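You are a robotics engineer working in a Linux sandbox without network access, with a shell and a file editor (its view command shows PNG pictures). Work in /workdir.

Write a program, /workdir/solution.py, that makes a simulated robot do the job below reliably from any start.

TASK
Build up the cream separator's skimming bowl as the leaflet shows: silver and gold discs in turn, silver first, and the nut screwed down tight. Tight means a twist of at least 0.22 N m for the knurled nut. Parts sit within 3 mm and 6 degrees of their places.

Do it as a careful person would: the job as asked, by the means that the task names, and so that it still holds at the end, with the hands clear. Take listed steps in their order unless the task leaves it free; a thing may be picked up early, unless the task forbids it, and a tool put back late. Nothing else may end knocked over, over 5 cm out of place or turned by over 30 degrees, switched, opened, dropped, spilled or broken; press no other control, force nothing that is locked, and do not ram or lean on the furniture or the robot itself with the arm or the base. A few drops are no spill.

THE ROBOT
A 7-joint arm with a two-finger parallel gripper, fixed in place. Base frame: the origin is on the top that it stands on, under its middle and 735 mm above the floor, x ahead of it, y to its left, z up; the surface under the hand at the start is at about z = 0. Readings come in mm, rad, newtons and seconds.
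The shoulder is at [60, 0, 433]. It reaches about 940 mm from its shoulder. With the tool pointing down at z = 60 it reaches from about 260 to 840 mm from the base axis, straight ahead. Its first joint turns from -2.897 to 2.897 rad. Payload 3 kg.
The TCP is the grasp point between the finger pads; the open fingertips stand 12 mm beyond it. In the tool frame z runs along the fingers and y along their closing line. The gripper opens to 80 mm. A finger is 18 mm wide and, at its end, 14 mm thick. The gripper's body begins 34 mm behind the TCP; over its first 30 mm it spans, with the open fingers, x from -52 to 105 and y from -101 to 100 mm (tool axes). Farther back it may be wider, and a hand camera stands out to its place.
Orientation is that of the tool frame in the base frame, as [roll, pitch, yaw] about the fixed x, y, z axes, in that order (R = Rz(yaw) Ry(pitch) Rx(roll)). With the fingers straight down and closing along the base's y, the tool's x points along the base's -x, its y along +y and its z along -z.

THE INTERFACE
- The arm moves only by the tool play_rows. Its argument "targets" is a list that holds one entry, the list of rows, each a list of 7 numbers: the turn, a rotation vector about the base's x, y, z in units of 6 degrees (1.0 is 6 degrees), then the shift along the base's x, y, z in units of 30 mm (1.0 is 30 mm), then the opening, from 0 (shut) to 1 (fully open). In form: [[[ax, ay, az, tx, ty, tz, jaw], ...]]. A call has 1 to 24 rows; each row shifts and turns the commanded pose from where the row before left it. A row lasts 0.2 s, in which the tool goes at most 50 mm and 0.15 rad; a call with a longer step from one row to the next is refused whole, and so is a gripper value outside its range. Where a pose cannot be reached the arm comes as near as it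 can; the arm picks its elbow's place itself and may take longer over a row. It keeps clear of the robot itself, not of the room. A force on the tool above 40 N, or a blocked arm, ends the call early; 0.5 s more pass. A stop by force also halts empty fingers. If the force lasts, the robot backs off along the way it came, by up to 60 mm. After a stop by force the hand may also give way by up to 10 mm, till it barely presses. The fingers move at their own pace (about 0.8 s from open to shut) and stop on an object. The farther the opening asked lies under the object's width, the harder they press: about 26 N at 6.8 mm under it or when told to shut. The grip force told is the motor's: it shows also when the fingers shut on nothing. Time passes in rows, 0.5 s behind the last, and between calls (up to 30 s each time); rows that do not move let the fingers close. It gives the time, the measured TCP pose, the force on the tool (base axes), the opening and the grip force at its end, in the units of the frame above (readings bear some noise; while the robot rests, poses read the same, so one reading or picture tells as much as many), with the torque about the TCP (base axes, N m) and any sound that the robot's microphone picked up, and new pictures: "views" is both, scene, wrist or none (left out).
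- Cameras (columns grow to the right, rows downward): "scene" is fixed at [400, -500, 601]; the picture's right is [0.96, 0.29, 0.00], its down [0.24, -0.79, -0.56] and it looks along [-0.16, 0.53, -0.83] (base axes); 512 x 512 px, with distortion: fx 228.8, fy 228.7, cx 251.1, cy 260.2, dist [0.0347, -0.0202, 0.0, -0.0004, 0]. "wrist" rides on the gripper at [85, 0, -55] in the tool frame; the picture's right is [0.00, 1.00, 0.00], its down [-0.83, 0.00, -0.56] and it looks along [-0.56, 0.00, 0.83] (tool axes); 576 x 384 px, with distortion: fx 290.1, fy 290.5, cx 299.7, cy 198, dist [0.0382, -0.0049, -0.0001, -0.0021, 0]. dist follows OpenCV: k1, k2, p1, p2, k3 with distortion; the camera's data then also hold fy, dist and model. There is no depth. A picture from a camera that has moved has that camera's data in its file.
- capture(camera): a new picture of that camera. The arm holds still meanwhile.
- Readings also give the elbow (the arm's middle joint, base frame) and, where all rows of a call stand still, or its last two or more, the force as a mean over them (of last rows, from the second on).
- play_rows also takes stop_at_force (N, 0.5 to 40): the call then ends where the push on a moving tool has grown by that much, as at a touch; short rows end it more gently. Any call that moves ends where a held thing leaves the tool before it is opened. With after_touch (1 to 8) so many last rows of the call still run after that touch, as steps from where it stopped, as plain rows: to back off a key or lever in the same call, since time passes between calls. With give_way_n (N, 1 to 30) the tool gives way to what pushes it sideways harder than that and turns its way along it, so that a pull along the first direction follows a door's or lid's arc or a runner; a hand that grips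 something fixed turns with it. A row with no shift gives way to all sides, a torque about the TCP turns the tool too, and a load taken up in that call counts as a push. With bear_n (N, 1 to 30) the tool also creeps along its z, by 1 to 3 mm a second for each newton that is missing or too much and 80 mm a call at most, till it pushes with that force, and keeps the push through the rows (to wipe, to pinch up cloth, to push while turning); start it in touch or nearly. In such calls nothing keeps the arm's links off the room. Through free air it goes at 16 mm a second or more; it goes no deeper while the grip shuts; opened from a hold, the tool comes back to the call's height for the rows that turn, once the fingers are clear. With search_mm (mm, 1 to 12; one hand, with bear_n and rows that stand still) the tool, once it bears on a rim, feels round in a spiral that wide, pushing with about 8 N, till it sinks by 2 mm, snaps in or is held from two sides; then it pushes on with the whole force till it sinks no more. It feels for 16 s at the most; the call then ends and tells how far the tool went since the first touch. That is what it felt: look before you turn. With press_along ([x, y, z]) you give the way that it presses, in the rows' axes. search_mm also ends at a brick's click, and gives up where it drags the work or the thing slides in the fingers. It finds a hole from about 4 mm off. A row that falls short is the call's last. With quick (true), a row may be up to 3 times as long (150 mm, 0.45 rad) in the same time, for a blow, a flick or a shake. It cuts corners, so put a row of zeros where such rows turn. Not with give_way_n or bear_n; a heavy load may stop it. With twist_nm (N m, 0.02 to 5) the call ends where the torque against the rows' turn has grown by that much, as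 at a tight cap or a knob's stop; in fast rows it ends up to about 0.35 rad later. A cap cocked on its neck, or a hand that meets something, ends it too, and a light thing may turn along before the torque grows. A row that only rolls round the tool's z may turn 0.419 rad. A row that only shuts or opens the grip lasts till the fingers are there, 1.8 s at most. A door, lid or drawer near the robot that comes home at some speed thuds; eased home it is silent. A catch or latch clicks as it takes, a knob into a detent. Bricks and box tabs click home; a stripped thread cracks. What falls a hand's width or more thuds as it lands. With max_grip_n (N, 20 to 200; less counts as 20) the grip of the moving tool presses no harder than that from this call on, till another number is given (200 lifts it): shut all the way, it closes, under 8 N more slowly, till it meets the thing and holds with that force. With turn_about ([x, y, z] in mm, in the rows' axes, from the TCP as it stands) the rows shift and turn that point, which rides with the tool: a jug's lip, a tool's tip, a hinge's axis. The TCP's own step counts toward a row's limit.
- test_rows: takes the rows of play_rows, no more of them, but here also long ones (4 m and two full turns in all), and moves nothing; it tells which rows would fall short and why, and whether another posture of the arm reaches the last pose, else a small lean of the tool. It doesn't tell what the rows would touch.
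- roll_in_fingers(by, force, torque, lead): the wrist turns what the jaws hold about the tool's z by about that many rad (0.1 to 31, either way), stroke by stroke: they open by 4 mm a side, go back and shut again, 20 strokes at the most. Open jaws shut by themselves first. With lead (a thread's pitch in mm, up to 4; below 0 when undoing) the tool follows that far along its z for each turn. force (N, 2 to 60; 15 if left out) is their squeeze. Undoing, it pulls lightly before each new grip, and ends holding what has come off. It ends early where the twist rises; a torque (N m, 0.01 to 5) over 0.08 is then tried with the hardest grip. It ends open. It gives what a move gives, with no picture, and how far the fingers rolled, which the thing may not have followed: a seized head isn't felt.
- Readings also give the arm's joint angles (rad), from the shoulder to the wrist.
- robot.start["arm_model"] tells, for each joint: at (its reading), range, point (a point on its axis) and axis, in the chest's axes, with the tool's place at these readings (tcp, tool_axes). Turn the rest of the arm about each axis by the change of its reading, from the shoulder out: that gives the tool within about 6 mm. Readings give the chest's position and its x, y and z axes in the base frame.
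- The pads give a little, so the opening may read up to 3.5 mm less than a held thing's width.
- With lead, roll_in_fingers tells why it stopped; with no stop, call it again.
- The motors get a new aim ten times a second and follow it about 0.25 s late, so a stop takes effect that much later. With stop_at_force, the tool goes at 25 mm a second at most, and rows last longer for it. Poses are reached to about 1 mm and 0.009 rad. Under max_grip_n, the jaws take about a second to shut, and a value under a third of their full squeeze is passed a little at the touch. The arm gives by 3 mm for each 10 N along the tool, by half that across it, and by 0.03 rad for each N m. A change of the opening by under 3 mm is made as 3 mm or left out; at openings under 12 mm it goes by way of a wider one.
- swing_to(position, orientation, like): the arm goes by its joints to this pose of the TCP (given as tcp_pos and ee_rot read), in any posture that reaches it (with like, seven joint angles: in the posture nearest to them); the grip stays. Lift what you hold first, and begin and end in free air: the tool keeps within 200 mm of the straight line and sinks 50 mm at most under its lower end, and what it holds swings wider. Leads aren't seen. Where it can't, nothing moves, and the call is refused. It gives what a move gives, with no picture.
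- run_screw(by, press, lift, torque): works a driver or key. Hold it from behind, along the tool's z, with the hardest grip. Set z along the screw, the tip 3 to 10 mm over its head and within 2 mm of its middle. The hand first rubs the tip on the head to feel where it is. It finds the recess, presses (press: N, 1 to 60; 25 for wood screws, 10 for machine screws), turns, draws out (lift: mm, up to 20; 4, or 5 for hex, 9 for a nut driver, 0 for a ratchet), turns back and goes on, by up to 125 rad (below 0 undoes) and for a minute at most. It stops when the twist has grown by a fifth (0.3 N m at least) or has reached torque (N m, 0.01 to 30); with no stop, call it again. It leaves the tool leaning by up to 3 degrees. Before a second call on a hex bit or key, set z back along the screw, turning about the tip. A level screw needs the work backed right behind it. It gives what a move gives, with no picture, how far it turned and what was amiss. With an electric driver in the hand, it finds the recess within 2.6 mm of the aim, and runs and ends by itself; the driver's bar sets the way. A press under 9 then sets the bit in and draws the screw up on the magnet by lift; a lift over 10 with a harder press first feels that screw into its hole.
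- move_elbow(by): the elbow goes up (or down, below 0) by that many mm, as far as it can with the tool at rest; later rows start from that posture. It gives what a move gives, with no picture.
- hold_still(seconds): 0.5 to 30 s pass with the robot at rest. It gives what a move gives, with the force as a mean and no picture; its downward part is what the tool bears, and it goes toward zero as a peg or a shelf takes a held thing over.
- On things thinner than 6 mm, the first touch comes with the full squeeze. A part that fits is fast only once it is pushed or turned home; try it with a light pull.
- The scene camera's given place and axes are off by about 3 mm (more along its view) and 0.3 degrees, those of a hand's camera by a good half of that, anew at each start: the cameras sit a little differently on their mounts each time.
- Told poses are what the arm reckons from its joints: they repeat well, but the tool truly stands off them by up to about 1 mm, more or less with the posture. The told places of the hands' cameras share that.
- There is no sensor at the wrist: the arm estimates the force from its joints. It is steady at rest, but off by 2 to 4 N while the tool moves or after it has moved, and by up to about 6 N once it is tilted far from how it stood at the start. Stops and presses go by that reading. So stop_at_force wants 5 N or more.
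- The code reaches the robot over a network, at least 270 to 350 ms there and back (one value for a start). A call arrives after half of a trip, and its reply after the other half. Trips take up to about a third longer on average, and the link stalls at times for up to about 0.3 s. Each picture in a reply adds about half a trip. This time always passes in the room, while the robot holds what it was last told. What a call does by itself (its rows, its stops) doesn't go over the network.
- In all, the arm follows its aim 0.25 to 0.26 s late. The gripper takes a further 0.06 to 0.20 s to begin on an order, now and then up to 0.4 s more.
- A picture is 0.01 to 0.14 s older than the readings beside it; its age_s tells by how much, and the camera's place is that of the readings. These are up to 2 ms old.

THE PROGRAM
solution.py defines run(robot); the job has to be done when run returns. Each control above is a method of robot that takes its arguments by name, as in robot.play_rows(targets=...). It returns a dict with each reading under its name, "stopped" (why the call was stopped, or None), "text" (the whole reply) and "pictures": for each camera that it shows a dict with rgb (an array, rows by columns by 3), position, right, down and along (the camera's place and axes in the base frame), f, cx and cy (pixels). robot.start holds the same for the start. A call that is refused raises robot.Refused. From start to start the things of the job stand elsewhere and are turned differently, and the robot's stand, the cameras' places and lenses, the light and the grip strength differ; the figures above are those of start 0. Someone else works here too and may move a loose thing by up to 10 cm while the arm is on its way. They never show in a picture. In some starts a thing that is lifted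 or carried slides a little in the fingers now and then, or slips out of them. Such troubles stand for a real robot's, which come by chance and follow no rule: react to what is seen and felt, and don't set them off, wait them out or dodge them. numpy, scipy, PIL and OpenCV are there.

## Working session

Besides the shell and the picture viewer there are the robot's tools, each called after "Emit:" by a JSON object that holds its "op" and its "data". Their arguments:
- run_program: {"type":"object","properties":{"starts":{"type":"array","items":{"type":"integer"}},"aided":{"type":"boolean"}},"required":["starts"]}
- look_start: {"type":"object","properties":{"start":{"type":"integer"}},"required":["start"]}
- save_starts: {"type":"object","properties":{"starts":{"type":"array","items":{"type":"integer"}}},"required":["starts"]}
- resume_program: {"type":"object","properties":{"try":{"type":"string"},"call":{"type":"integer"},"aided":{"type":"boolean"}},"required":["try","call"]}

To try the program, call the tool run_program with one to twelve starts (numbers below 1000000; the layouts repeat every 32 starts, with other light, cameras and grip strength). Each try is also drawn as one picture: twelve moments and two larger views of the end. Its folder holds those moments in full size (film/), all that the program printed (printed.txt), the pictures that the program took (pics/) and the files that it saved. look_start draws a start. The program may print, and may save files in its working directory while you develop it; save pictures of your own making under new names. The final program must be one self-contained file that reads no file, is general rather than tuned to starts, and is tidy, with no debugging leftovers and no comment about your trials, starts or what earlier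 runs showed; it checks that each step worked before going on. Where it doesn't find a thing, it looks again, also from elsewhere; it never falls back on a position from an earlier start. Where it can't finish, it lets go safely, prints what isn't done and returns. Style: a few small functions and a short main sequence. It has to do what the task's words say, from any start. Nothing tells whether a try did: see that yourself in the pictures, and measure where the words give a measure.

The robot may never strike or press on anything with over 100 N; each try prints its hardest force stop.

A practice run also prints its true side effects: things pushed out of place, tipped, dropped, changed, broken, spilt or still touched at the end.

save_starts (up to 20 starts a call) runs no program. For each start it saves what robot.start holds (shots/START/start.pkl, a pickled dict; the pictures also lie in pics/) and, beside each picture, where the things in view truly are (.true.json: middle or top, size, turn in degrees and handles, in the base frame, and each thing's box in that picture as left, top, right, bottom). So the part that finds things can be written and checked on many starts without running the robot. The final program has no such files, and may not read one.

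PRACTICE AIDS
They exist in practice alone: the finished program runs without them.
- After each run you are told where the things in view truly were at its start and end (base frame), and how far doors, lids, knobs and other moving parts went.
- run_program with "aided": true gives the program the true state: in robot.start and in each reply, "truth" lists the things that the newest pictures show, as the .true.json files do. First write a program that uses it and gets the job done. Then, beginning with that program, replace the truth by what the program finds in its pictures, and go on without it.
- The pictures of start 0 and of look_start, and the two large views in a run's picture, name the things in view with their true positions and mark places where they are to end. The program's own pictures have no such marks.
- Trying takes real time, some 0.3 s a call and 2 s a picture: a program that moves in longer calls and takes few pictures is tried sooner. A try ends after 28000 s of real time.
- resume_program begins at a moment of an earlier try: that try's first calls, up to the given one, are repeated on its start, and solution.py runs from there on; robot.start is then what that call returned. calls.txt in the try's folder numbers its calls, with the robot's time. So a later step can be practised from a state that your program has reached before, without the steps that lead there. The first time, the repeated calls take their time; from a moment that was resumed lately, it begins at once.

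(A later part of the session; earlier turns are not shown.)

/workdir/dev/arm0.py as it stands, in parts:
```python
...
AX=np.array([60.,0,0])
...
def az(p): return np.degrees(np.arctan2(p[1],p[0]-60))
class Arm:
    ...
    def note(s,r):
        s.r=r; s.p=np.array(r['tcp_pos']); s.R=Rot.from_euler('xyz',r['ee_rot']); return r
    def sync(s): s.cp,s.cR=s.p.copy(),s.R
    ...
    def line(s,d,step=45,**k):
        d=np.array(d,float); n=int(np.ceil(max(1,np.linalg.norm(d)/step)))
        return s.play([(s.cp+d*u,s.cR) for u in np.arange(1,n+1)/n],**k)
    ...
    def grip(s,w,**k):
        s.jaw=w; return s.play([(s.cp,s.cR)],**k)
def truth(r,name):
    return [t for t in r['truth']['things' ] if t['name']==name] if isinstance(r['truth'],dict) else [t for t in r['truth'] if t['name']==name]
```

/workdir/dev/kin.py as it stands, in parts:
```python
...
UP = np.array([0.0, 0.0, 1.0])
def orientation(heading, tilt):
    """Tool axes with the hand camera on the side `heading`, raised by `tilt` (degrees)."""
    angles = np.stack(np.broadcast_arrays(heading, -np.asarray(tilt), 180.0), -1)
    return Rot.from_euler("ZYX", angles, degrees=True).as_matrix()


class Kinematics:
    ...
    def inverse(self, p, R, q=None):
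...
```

View /workdir/tmp/a.png

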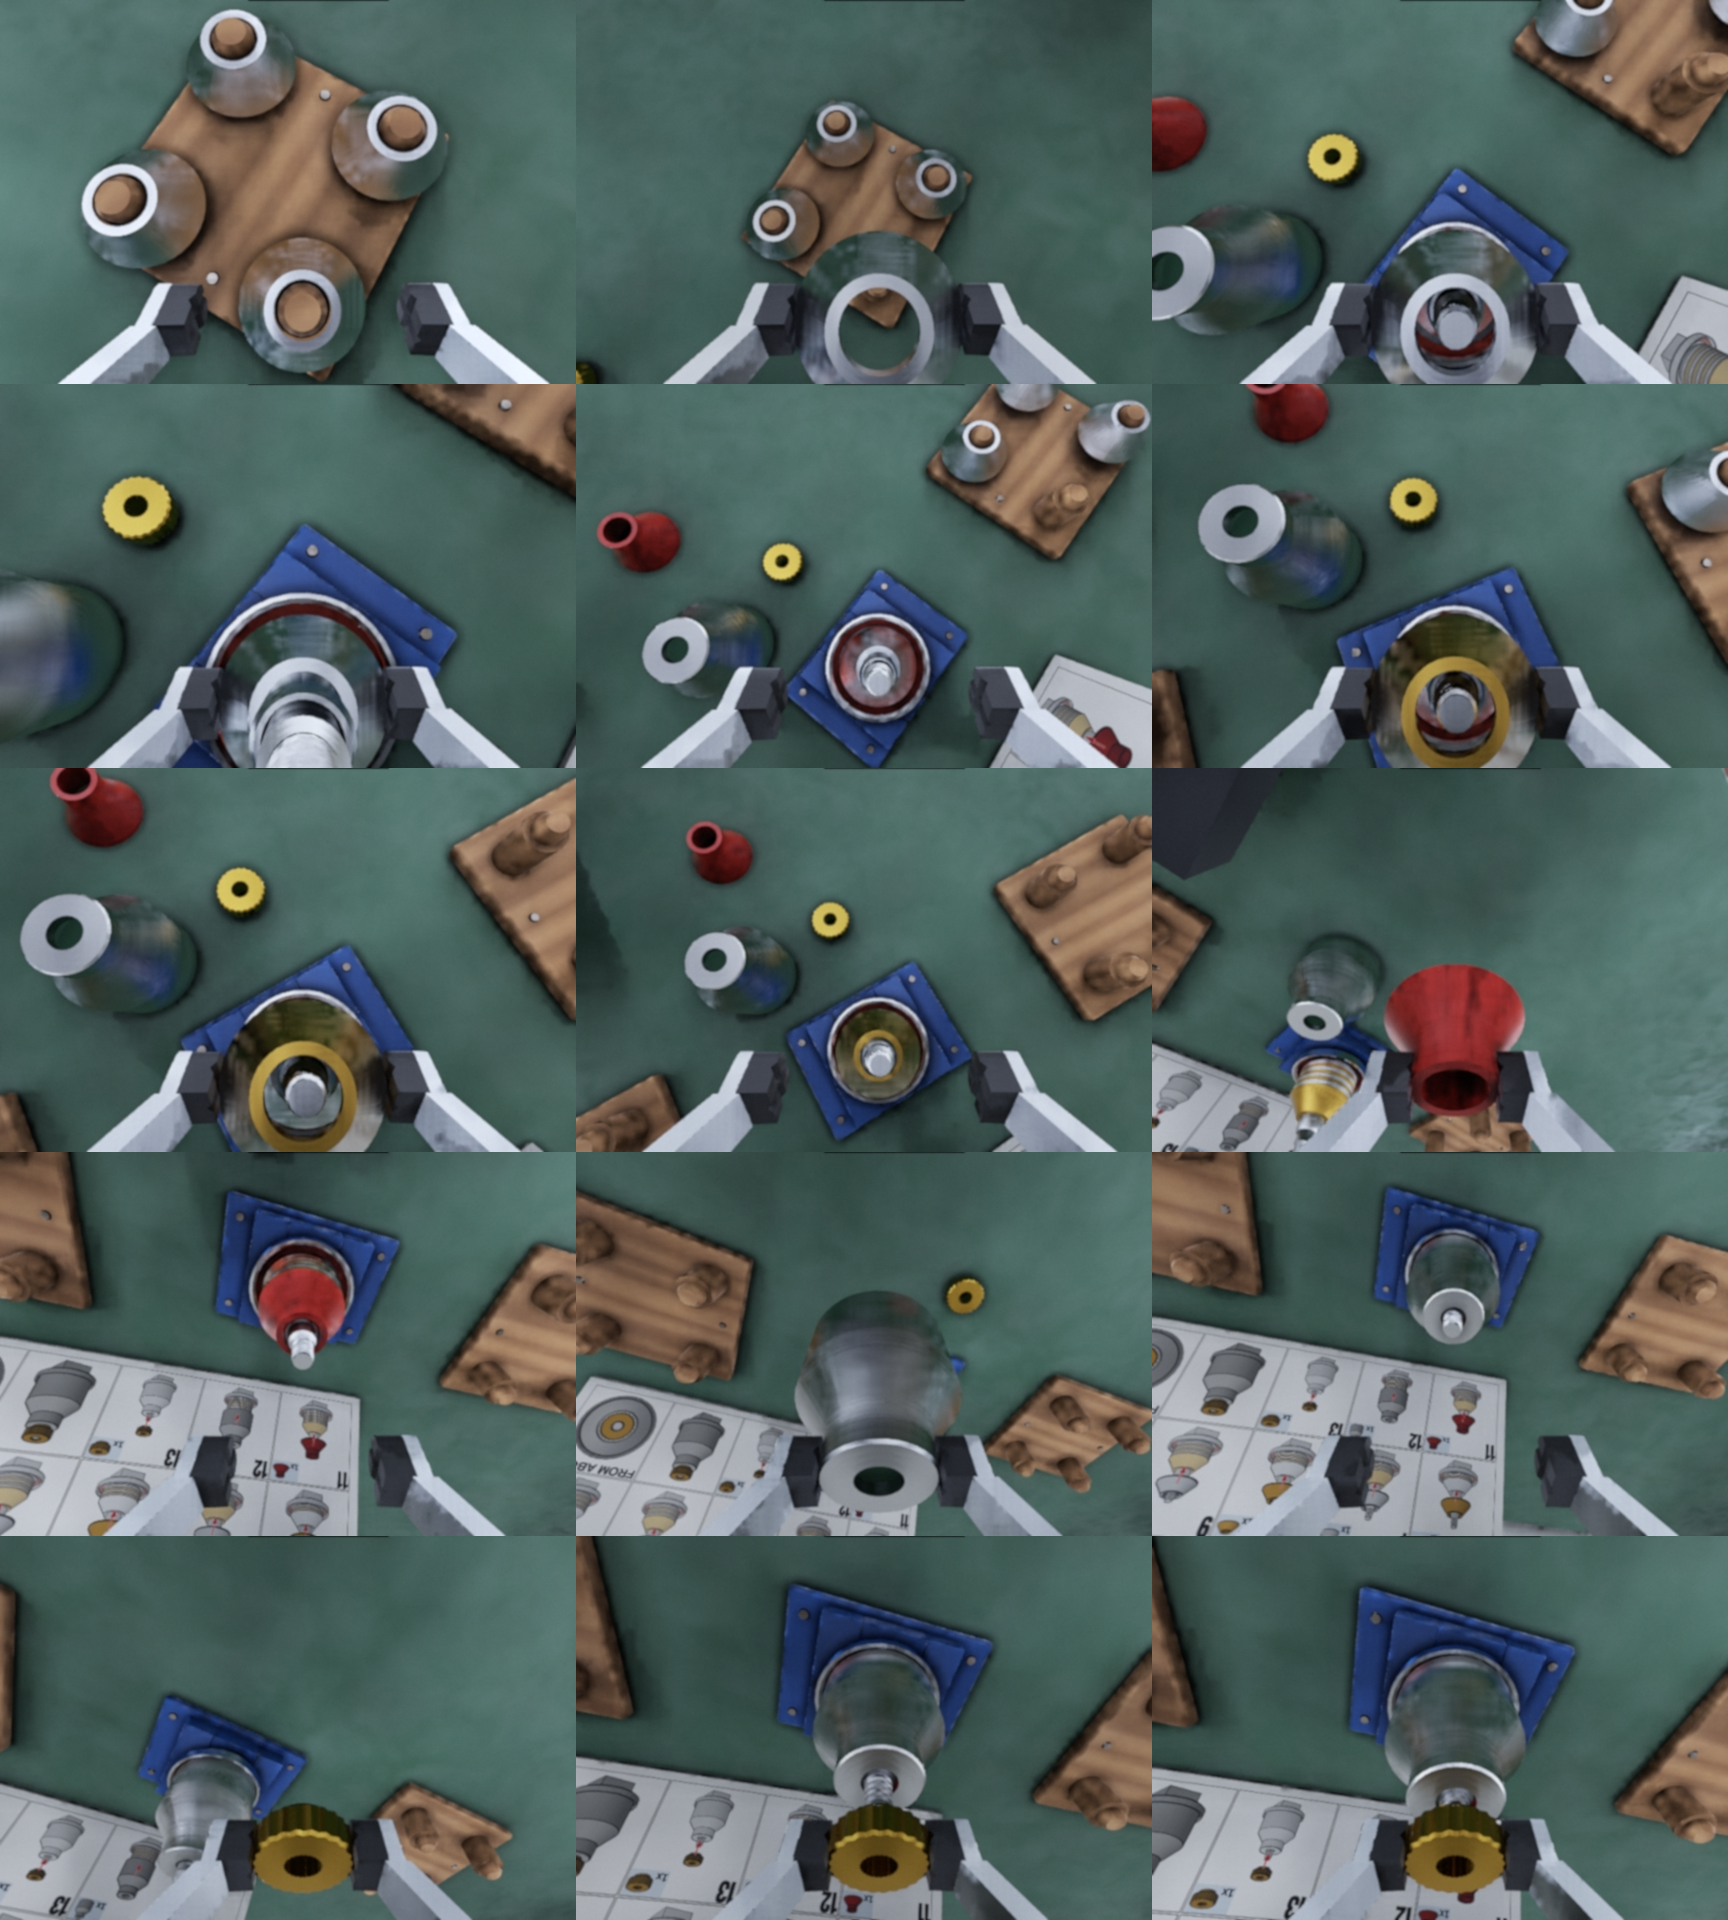

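```bash
cd /workdir; tail -2 runs/007_start8/calls.txt; cat dev/kin.py dev/arm0.py > solution.py; cat >> solution.py <<'E'
def run(robot):
    a=Arm(robot)
    def show():
        r=robot.capture(camera='wrist'); print('   ',[(t['centre'],t['tilt'],t['yaw'],t['foot_top_z']) for t in truth(r,'knurled nut')+truth(r,'bowl hood')+truth(r,'bowl bottom')])
    for by,tq in((6.28,0.05),(6.28,0.05),(31,0.3),(31,0.3)):
        r=robot.roll_in_fingers(by=by,force=15,torque=tq,lead=2.0)
        print('\n'.join(l for l in r['text'].split('\n') if not l.startswith(('chest','elbow','truth'))), '\nKEYS',list(r.keys()), r['stopped']); show()
E
```

```text
186 310.1 s play_rows
187 312.0 s play_rows
```

Emit:
{"op": "resume_program", "data": {"try": "runs/007_start8", "call": 187, "aided": true}}

```text
start 8: the program ran to its end; ended at 514 s after 8 calls; force stops 0; side effects: none; picture: runs/008_start8/film.png
truly, at the start (base frame, mm): milk distributor middle [142.0, 499.0, 32.0], turned 52.0 degrees; silver disc middle [285.0, 675.0, 36.0], turned -90.0 degrees; silver disc middle [375.0, 675.0, 36.0], turned -90.0 degrees; silver disc middle [285.0, 585.0, 36.0], turned -90.0 degrees; silver disc middle [375.0, 585.0, 36.0], turned -90.0 degrees; gold disc middle [285.0, 175.0, 36.0], turned -90.0 degrees; gold disc middle [375.0, 175.0, 36.0], turned -90.0 degrees; gold disc middle [285.0, 85.0, 36.0], turned -90.0 degrees; gold disc middle [375.0, 85.0, 36.0], turned -90.0 degrees; top disc middle [90.0, 336.0, 16.0], turned -174.0 degrees; bowl hood middle [218.0, 313.0, 38.0], turned -2.0 degrees; knurled nut middle [208.0, 398.0, 9.0], turned 51.0 degrees; bowl bottom middle [330.0, 380.0, 66.0], turned -90.0 degrees; skimming bowl leaflet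 middle [552.0, 273.0, 133.0], turned -88.0 degrees
truly, at the end (base frame, mm): bowl hood middle [330.0, 381.0, 70.0], turned -11.0 degrees; knurled nut middle [330.0, 380.0, 117.0], turned 58.0 degrees; bowl bottom middle [330.0, 380.0, 66.0], turned -91.0 degrees; skimming bowl leaflet middle [552.0, 273.0, 133.0], turned -88.0 degrees
grip_width', 'finger_force', 'joint angles', 'elbow', 'chest position', 'chest axes', 'fingers rolled', 'strokes', 'truth', 'pictures'] the twist at the wrist rose to the torque asked for
    [([330.0, 380.0, 126.0], 0, -127.0, [118.0, 135.0]), ([330.0, 380.0, 70.0], 0, -9.0, [32.0, 108.0]), ([330.0, 380.0, 66.0], 0, -89.0, [8.0, 124.0])]
t: 381.5
tcp_pos: [329.9, 380.0, 131.8]
ee_rot: [-3.142, -0.002, -2.871]
contact_force: [-0.3, -1.2, 1.6]
mean force: [-0.29, -1.26, 1.67]
torque: [0.16, -0.07, 0.22]
grip_width: 49.2
finger_force: 0.1
joint angles: [0.909, 0.41, 0.033, 2.477, -0.049, 0.257, 0.719]
fingers rolled: 1.309
strokes: 3
stopped: the twist at the wrist rose to the torque asked for 
KEYS ['stopped', 'text', 't', 'tcp_pos', 'ee_rot', 'contact_force', 'mean force', 'torque', 'grip_width', 'finger_force', 'joint angles', 'elbow', 'chest position', 'chest axes', 'fingers rolled', 'strokes', 'truth', 'pictures'] the twist at the wrist rose to the torque asked for
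    [([330.0, 380.0, 126.0], 0, 159.0, [117.0, 134.0]), ([330.0, 380.0, 70.0], 0, -9.0, [32.0, 108.0]), ([330.0, 380.0, 66.0], 0, -90.0, [8.0, 124.0])]
t: 448.8
tcp_pos: [330.2, 379.8, 126.2]
ee_rot: [-3.141, -0.005, 1.473]
contact_force: [0.6, -1.6, 1.7]
mean force: [0.39, -1.66, 1.69]
torque: [0.2, 0.02, 0.07]
grip_width: 49.2
finger_force: 0.0
joint angles: [1.562, 0.508, -0.489, 2.424, 0.75, 0.344, 2.075]
fingers rolled: 17.628
strokes: 7 
KEYS ['stopped', 'text', 't', 'tcp_pos', 'ee_rot', 'contact_force', 'mean force', 'torque', 'grip_width', 'finger_force', 'joint angles', 'elbow', 'chest position', 'chest axes', 'fingers rolled', 'strokes', 'truth', 'pictures'] None
    [([330.0, 380.0, 121.0], 0, -132.0, [112.0, 129.0]), ([330.0, 381.0, 70.0], 0, -11.0, [32.0, 108.0]), ([330.0, 380.0, 66.0], 0, -91.0, [8.0, 124.0])]
t: 513.2
tcp_pos: [329.9, 380.1, 121.8]
ee_rot: [3.14, 0.003, 1.637]
contact_force: [0.6, -0.5, 0.7]
mean force: [0.67, -0.26, 0.76]
torque: [0.14, 0.09, 0.21]
grip_width: 49.2
finger_force: 0.0
joint angles: [1.363, 0.476, -0.318, 2.442, 0.524, 0.283, 2.077]
fingers rolled: 15.533
strokes: 6 
KEYS ['stopped', 'text', 't', 'tcp_pos', 'ee_rot', 'contact_force', 'mean force', 'torque', 'grip_width', 'finger_force', 'joint angles', 'elbow', 'chest position', 'chest axes', 'fingers rolled', 'strokes', 'truth', 'pictures'] None
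    [([330.0, 380.0, 117.0], 0, 58.0, [108.0, 125.0]), ([330.0, 381.0, 70.0], 0, -11.0, [32.0, 108.0]), ([330.0, 380.0, 66.0], 0, -91.0, [8.0, 124.0])]
```

```bash
cd /workdir; head -16 runs/008_start8/printed.txt | cut -c1-200; cat runs/008_start8/calls.txt | tail -8; cat dev/kin.py dev/arm0.py > solution.py; cat >> solution.py <<'E'
def run(robot):
    a=Arm(robot)
    def show():
        r=robot.capture(camera='wrist'); print('   ',[(t['centre'],t['tilt'],t['yaw'],t['foot_top_z']) for t in truth(r,'knurled nut')+truth(r,'bowl hood')+truth(r,'bowl bottom')])
    for by,tq in((31,0.3),(31,0.3)):
        r=robot.roll_in_fingers(by=by,force=15,torque=tq,lead=1.75)
        print('\n'.join(l for l in r['text'].split('\n') if not l.startswith(('chest','elbow','truth')))); show()
    a.note(r); a.sync(); a.jaw=0
    a.grip(0,max_grip_n=70)
    for k in range(8):
        r=robot.play_rows(targets=[[[0,0,-0.3,0,0,0,0]]*1+[[0,0,0,0,0,0,0]]*3]); print(r['torque'],r['ee_rot'],r['stopped'],r['finger_force'],r.get('sound'))
        if abs(r['torque'][2])>0.6: break
    show()
E
```

```text
t: 362.5
tcp_pos: [330.1, 379.4, 132.6]
ee_rot: [-3.141, -0.005, -1.574]
contact_force: [-0.7, 0.0, 2.1]
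mean force: [-0.59, -0.06, 2.06]
torque: [0.03, -0.05, 0.05]
grip_width: 52.2
finger_force: 0.0
joint angles: [0.628, 0.429, 0.257, 2.463, -0.394, 0.288, -0.323]
fingers rolled: 2.88
strokes: 7
stopped: the twist at the wrist rose to the torque asked for 
KEYS ['stopped', 'text', 't', 'tcp_pos', 'ee_rot', 'contact_force', 'mean force', 'torque', 'grip_width', 'finger_force', 'joint angles', 'elbow', 'chest position', 'chest axes', 'fingers rolled', 'st
    [([330.0, 380.0, 126.0], 0, -127.0, [118.0, 135.0]), ([330.0, 380.0, 70.0], 0, -9.0, [32.0, 108.0]), ([330.0, 380.0, 66.0], 0, -89.0, [8.0, 124.0])]
t: 381.5
tcp_pos: [329.9, 380.0, 131.8]
188 362.5 s roll_in_fingers
189 362.9 s capture
190 381.5 s roll_in_fingers
191 381.9 s capture
192 448.8 s roll_in_fingers
193 449.1 s capture
194 513.2 s roll_in_fingers
195 513.5 s capture
```

Emit:
{"op": "resume_program", "data": {"try": "runs/008_start8", "call": 195, "aided": true}}

```text
start 8: the program ran to its end; ended at 554 s after 7 calls; force stops 0; side effects: porch sep nut is still touched; picture: runs/009_start8/film.png
truly, at the start (base frame, mm): milk distributor middle [142.0, 499.0, 32.0], turned 52.0 degrees; silver disc middle [285.0, 675.0, 36.0], turned -90.0 degrees; silver disc middle [375.0, 675.0, 36.0], turned -90.0 degrees; silver disc middle [285.0, 585.0, 36.0], turned -90.0 degrees; silver disc middle [375.0, 585.0, 36.0], turned -90.0 degrees; gold disc middle [285.0, 175.0, 36.0], turned -90.0 degrees; gold disc middle [375.0, 175.0, 36.0], turned -90.0 degrees; gold disc middle [285.0, 85.0, 36.0], turned -90.0 degrees; gold disc middle [375.0, 85.0, 36.0], turned -90.0 degrees; top disc middle [90.0, 336.0, 16.0], turned -174.0 degrees; bowl hood middle [218.0, 313.0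, 38.0], turned -2.0 degrees; knurled nut middle [208.0, 398.0, 9.0], turned 51.0 degrees; bowl bottom middle [330.0, 380.0, 66.0], turned -90.0 degrees; skimming bowl leaflet middle [552.0, 273.0, 133.0], turned -88.0 degrees
truly, at the end (base frame, mm): bowl hood middle [330.0, 381.0, 70.0], turned -11.0 degrees; knurled nut middle [330.0, 380.0, 117.0], turned 25.0 degrees; bowl bottom middle [330.0, 380.0, 66.0], turned -91.0 degrees; skimming bowl leaflet middle [552.0, 273.0, 133.0], turned -88.0 degrees
t: 536.0
tcp_pos: [330.3, 380.1, 121.7]
ee_rot: [3.141, 0.0, -2.07]
contact_force: [-1.2, 0.4, 1.0]
mean force: [-1.13, 0.46, 1.02]
torque: [-0.02, -0.08, 0.09]
grip_width: 49.2
finger_force: 0.2
joint angles: [0.763, 0.449, 0.143, 2.461, -0.26, 0.243, 0.072]
fingers rolled: 0.384
strokes: 2
stopped: the twist at the wrist rose to the torque asked for
    [([330.0, 380.0, 117.0], 0, 26.0, [108.0, 125.0]), ([330.0, 381.0, 70.0], 0, -11.0, [32.0, 108.0]), ([330.0, 380.0, 66.0], 0, -91.0, [8.0, 124.0])]
t: 549.7
tcp_pos: [330.4, 380.2, 121.6]
ee_rot: [3.142, 0.0, -2.079]
contact_force: [0.3, -0.6, 1.0]
mean force: [0.29, -0.53, 0.95]
torque: [0.12, 0.03, 0.0]
grip_width: 49.2
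finger_force: 0.0
joint angles: [0.763, 0.45, 0.143, 2.461, -0.26, 0.243, 0.082]
fingers rolled: 0.0
strokes: 2
stopped: the twist at the wrist rose to the torque asked for
    [([330.0, 380.0, 117.0], 0, 26.0, [108.0, 125.0]), ([330.0, 381.0, 70.0], 0, -11.0, [32.0, 108.0]), ([330.0, 380.0, 66.0], 0, -91.0, [8.0, 124.0])]
t552 [330.4 380.2 121.6] [330.4, 380.3, 121.6] F [0.5, -0.5, 0.9] w 32.1 39.1  ['mean force: [0.31, -0.54, 0.99]']
[0.09, 0.17, 0.69] [-3.141, 0.0, -2.1] None 39.1 None
    [([330.0, 380.0, 117.0], 0, 25.0, [108.0, 125.0]), ([330.0, 381.0, 70.0], 0, -11.0, [32.0, 108.0]), ([330.0, 380.0, 66.0], 0, -91.0, [8.0, 124.0])]
```

```bash
cd /workdir; cat dev/kin.py dev/arm0.py > solution.py; cat >> solution.py <<'E'
def run(robot):
    a=Arm(robot)
    def show():
        r=robot.capture(camera='wrist'); print('   ',[(t['centre'],t['tilt'],t['yaw'],t['foot_top_z']) for t in truth(r,'knurled nut')+truth(r,'bowl hood')+truth(r,'bowl bottom')])
    for by,tq in((31,0.45),):
        r=robot.roll_in_fingers(by=by,force=15,torque=tq,lead=1.75)
        print(r['stopped'],r['fingers rolled'],r['strokes'],r['torque']); show()
    a.note(r); a.sync(); a.jaw=0
    r=a.grip(0,max_grip_n=200); print(r['torque'])
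    for k in range(16):
        r=robot.play_rows(targets=[[[0,0,-0.1 if k<10 else -0.5,0,0,0,0]]*1+[[0,0,0,0,0,0,0]]*3]); print(r['torque'],r['ee_rot'],r['stopped'],r['finger_force'],[l for l in r['text'].split('\n') if 'sound' in l or 'hear' in l])
        if k%3==0: show()
    show()
E
```

```text
(no output)
```

Emit:
{"op": "resume_program", "data": {"try": "runs/008_start8", "call": 195, "aided": true}}

```text
start 8: the program ran to its end; ended at 618 s after 26 calls; force stops 0; side effects: porch sep hood is still touched; porch sep nut is still touched; picture: runs/010_start8/film.png
truly, at the start (base frame, mm): milk distributor middle [142.0, 499.0, 32.0], turned 52.0 degrees; silver disc middle [285.0, 675.0, 36.0], turned -90.0 degrees; silver disc middle [375.0, 675.0, 36.0], turned -90.0 degrees; silver disc middle [285.0, 585.0, 36.0], turned -90.0 degrees; silver disc middle [375.0, 585.0, 36.0], turned -90.0 degrees; gold disc middle [285.0, 175.0, 36.0], turned -90.0 degrees; gold disc middle [375.0, 175.0, 36.0], turned -90.0 degrees; gold disc middle [285.0, 85.0, 36.0], turned -90.0 degrees; gold disc middle [375.0, 85.0, 36.0], turned -90.0 degrees; top disc middle [90.0, 336.0, 16.0], turned -174.0 degrees; bowl hood middle [218.0, 313.0, 38.0], turned -2.0 degrees; knurled nut middle [208.0, 398.0, 9.0], turned 51.0 degrees; bowl bottom middle [330.0, 380.0, 66.0], turned -90.0 degrees; skimming bowl leaflet middle [552.0, 273.0, 133.0], turned -88.0 degrees
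truly, at the end (base frame, mm): bowl hood middle [330.0, 380.0, 70.0], turned -11.0 degrees; knurled nut middle [330.0, 380.0, 117.0], turned 21.0 degrees; bowl bottom middle [330.0, 380.0, 66.0], turned -91.0 degrees; skimming bowl leaflet middle [552.0, 273.0, 133.0], turned -88.0 degrees
None 15.708 6 [0.03, 0.02, 0.05]
    [([330.0, 380.0, 117.0], 0, 25.0, [108.0, 125.0]), ([330.0, 381.0, 70.0], 0, -11.0, [32.0, 108.0]), ([330.0, 380.0, 66.0], 0, -91.0, [8.0, 124.0])]
t588 [329.9 380.6 120.4] [329.9, 380.7, 120.7] F [1.9, 2.8, 3.6] w 32.1 38.7  ['mean force: [1.01, 1.14, 2.56]']
[0.02, 0.18, 0.2]
[-0.02, 0.17, 0.58] [3.14, -0.002, 1.66] None 39.5 []
    [([330.0, 380.0, 117.0], 0, 25.0, [108.0, 125.0]), ([330.0, 381.0, 70.0], 0, -11.0, [32.0, 108.0]), ([330.0, 380.0, 66.0], 0, -91.0, [8.0, 124.0])]
[0.03, 0.2, 0.52] [-3.141, 0.002, 1.653] None 39.0 []
[0.04, 0.12, 0.5] [3.141, 0.0, 1.641] None 38.7 []
[0.04, 0.19, 0.46] [3.141, 0.0, 1.63] None 39.2 []
    [([330.0, 380.0, 117.0], 0, 23.0, [108.0, 125.0]), ([330.0, 381.0, 70.0], 0, -11.0, [32.0, 108.0]), ([330.0, 380.0, 66.0], 0, -91.0, [8.0, 124.0])]
[-0.03, 0.21, 0.47] [3.141, -0.002, 1.62] None 39.5 []
[0.09, 0.15, 0.54] [-3.14, 0.003, 1.611] None 39.0 []
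[0.13, 0.06, 0.52] [-3.14, 0.002, 1.6] None 39.2 []
    [([330.0, 380.0, 117.0], 0, 22.0, [108.0, 125.0]), ([330.0, 381.0, 70.0], 0, -11.0, [32.0, 108.0]), ([330.0, 380.0, 66.0], 0, -91.0, [8.0, 124.0])]
[0.01, 0.08, 0.55] [-3.139, 0.0, 1.59] None 39.2 []
[0.01, -0.06, 0.53] [-3.142, -0.002, 1.581] None 39.4 []
[-0.02, 0.06, 0.57] [-3.141, -0.002, 1.571] None 38.7 []
    [([330.0, 380.0, 117.0], 0, 21.0, [108.0, 125.0]), ([330.0, 381.0, 70.0], 0, -11.0, [32.0, 108.0]), ([330.0, 380.0, 66.0], 0, -91.0, [8.0, 124.0])]
[0.09, 0.09, 0.5] [-3.141, 0.002, 1.515] None 39.3 []
[0.08, 0.06, 0.6] [3.14, 0.0, 1.463] None 39.1 []
[0.08, 0.04, 0.56] [3.14, 0.0, 1.405] None 39.1 []
    [([330.0, 380.0, 117.0], 0, 21.0, [108.0, 125.0]), ([330.0, 381.0, 70.0], 0, -11.0, [32.0, 108.0]), ([330.0, 380.0, 66.0], 0, -91.0, [8.0, 124.0])]
[0.03, 0.15, 0.35] [3.14, 0.0, 1.351] None 39.3 []
[0.11, -0.08, 0.39] [3.14, 0.0, 1.297] None 38.5 []
[0.08, -0.05, 0.41] [3.14, 0.0, 1.248] None 38.6 []
    [([330.0, 380.0, 117.0], 0, 21.0, [108.0, 125.0]), ([330.0, 380.0, 70.0], 0, -11.0, [32.0, 108.0]), ([330.0, 380.0, 66.0], 0, -91.0, [8.0, 124.0])]
    [([330.0, 380.0, 117.0], 0, 21.0, [108.0, 125.0]), ([330.0, 380.0, 70.0], 0, -11.0, [32.0, 108.0]), ([330.0, 380.0, 66.0], 0, -91.0, [8.0, 124.0])]
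```

```bash
cd /workdir; cat dev/kin.py dev/arm0.py > solution.py; cat >> solution.py <<'E'
import json
def run(robot):
    a=Arm(robot); K=Kinematics(robot.start)
    def swing(p,h,t):
        R=orientation([h],[t]); q,m=K.inverse(np.array([p],float),R)
        if m[0]<0.03: print('no ik',p,h,t); return False
        r=a.note(robot.swing_to(position=list(map(float,p)),orientation=Rot.from_matrix(R[0]).as_euler('xyz').tolist(),like=q[0].tolist())); a.sync(); return True
    u=lambda d: np.array([np.cos(np.radians(d)),np.sin(np.radians(d)),0])
    a0=az(a.p); a.line([0,0,420-a.p[2]]); a.line(AX+u(a0)*370+UP*420-a.cp)
    log={}
    def shot():
        r=robot.capture(camera='wrist')
        for t in r['truth']: log[t['name']+str([round(x/20) for x in t['centre']])]=t
    for d in (70,10,-50)[::1 if a0>10 else -1]:
        swing(AX+u(d)*370+UP*420,d+180,20); shot()
    T=list(log.values()); B=np.array([t for t in T if t['name']=='bowl bottom'][0]['centre']); B[2]=0
    S=np.mean([t['centre'] for t in T if t['name']=='silver disc'],0); row=(S-B)*[1,1,0]; row/=np.linalg.norm(row)
    for k in(-1,0,1):
        c=B+row*280*k; d=az(c); r=np.clip(np.linalg.norm(c-AX),330,620)
        if swing(AX+u(d)*r+UP*310,d+180,25): shot()
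    d=az(B)
    for psi,t in((0,0),(90,30),(180,0),(-90,30)):
        h=d+180+psi
        if swing(B+UP*(185 if t==0 else 165)+(u(h)*-15),h,t): shot()
    json.dump(T,open('truth.json','w'))
    a.grip(0); print('FULL GRIP',a.r['finger_force'])
E
echo
```

```text
(no output)
```

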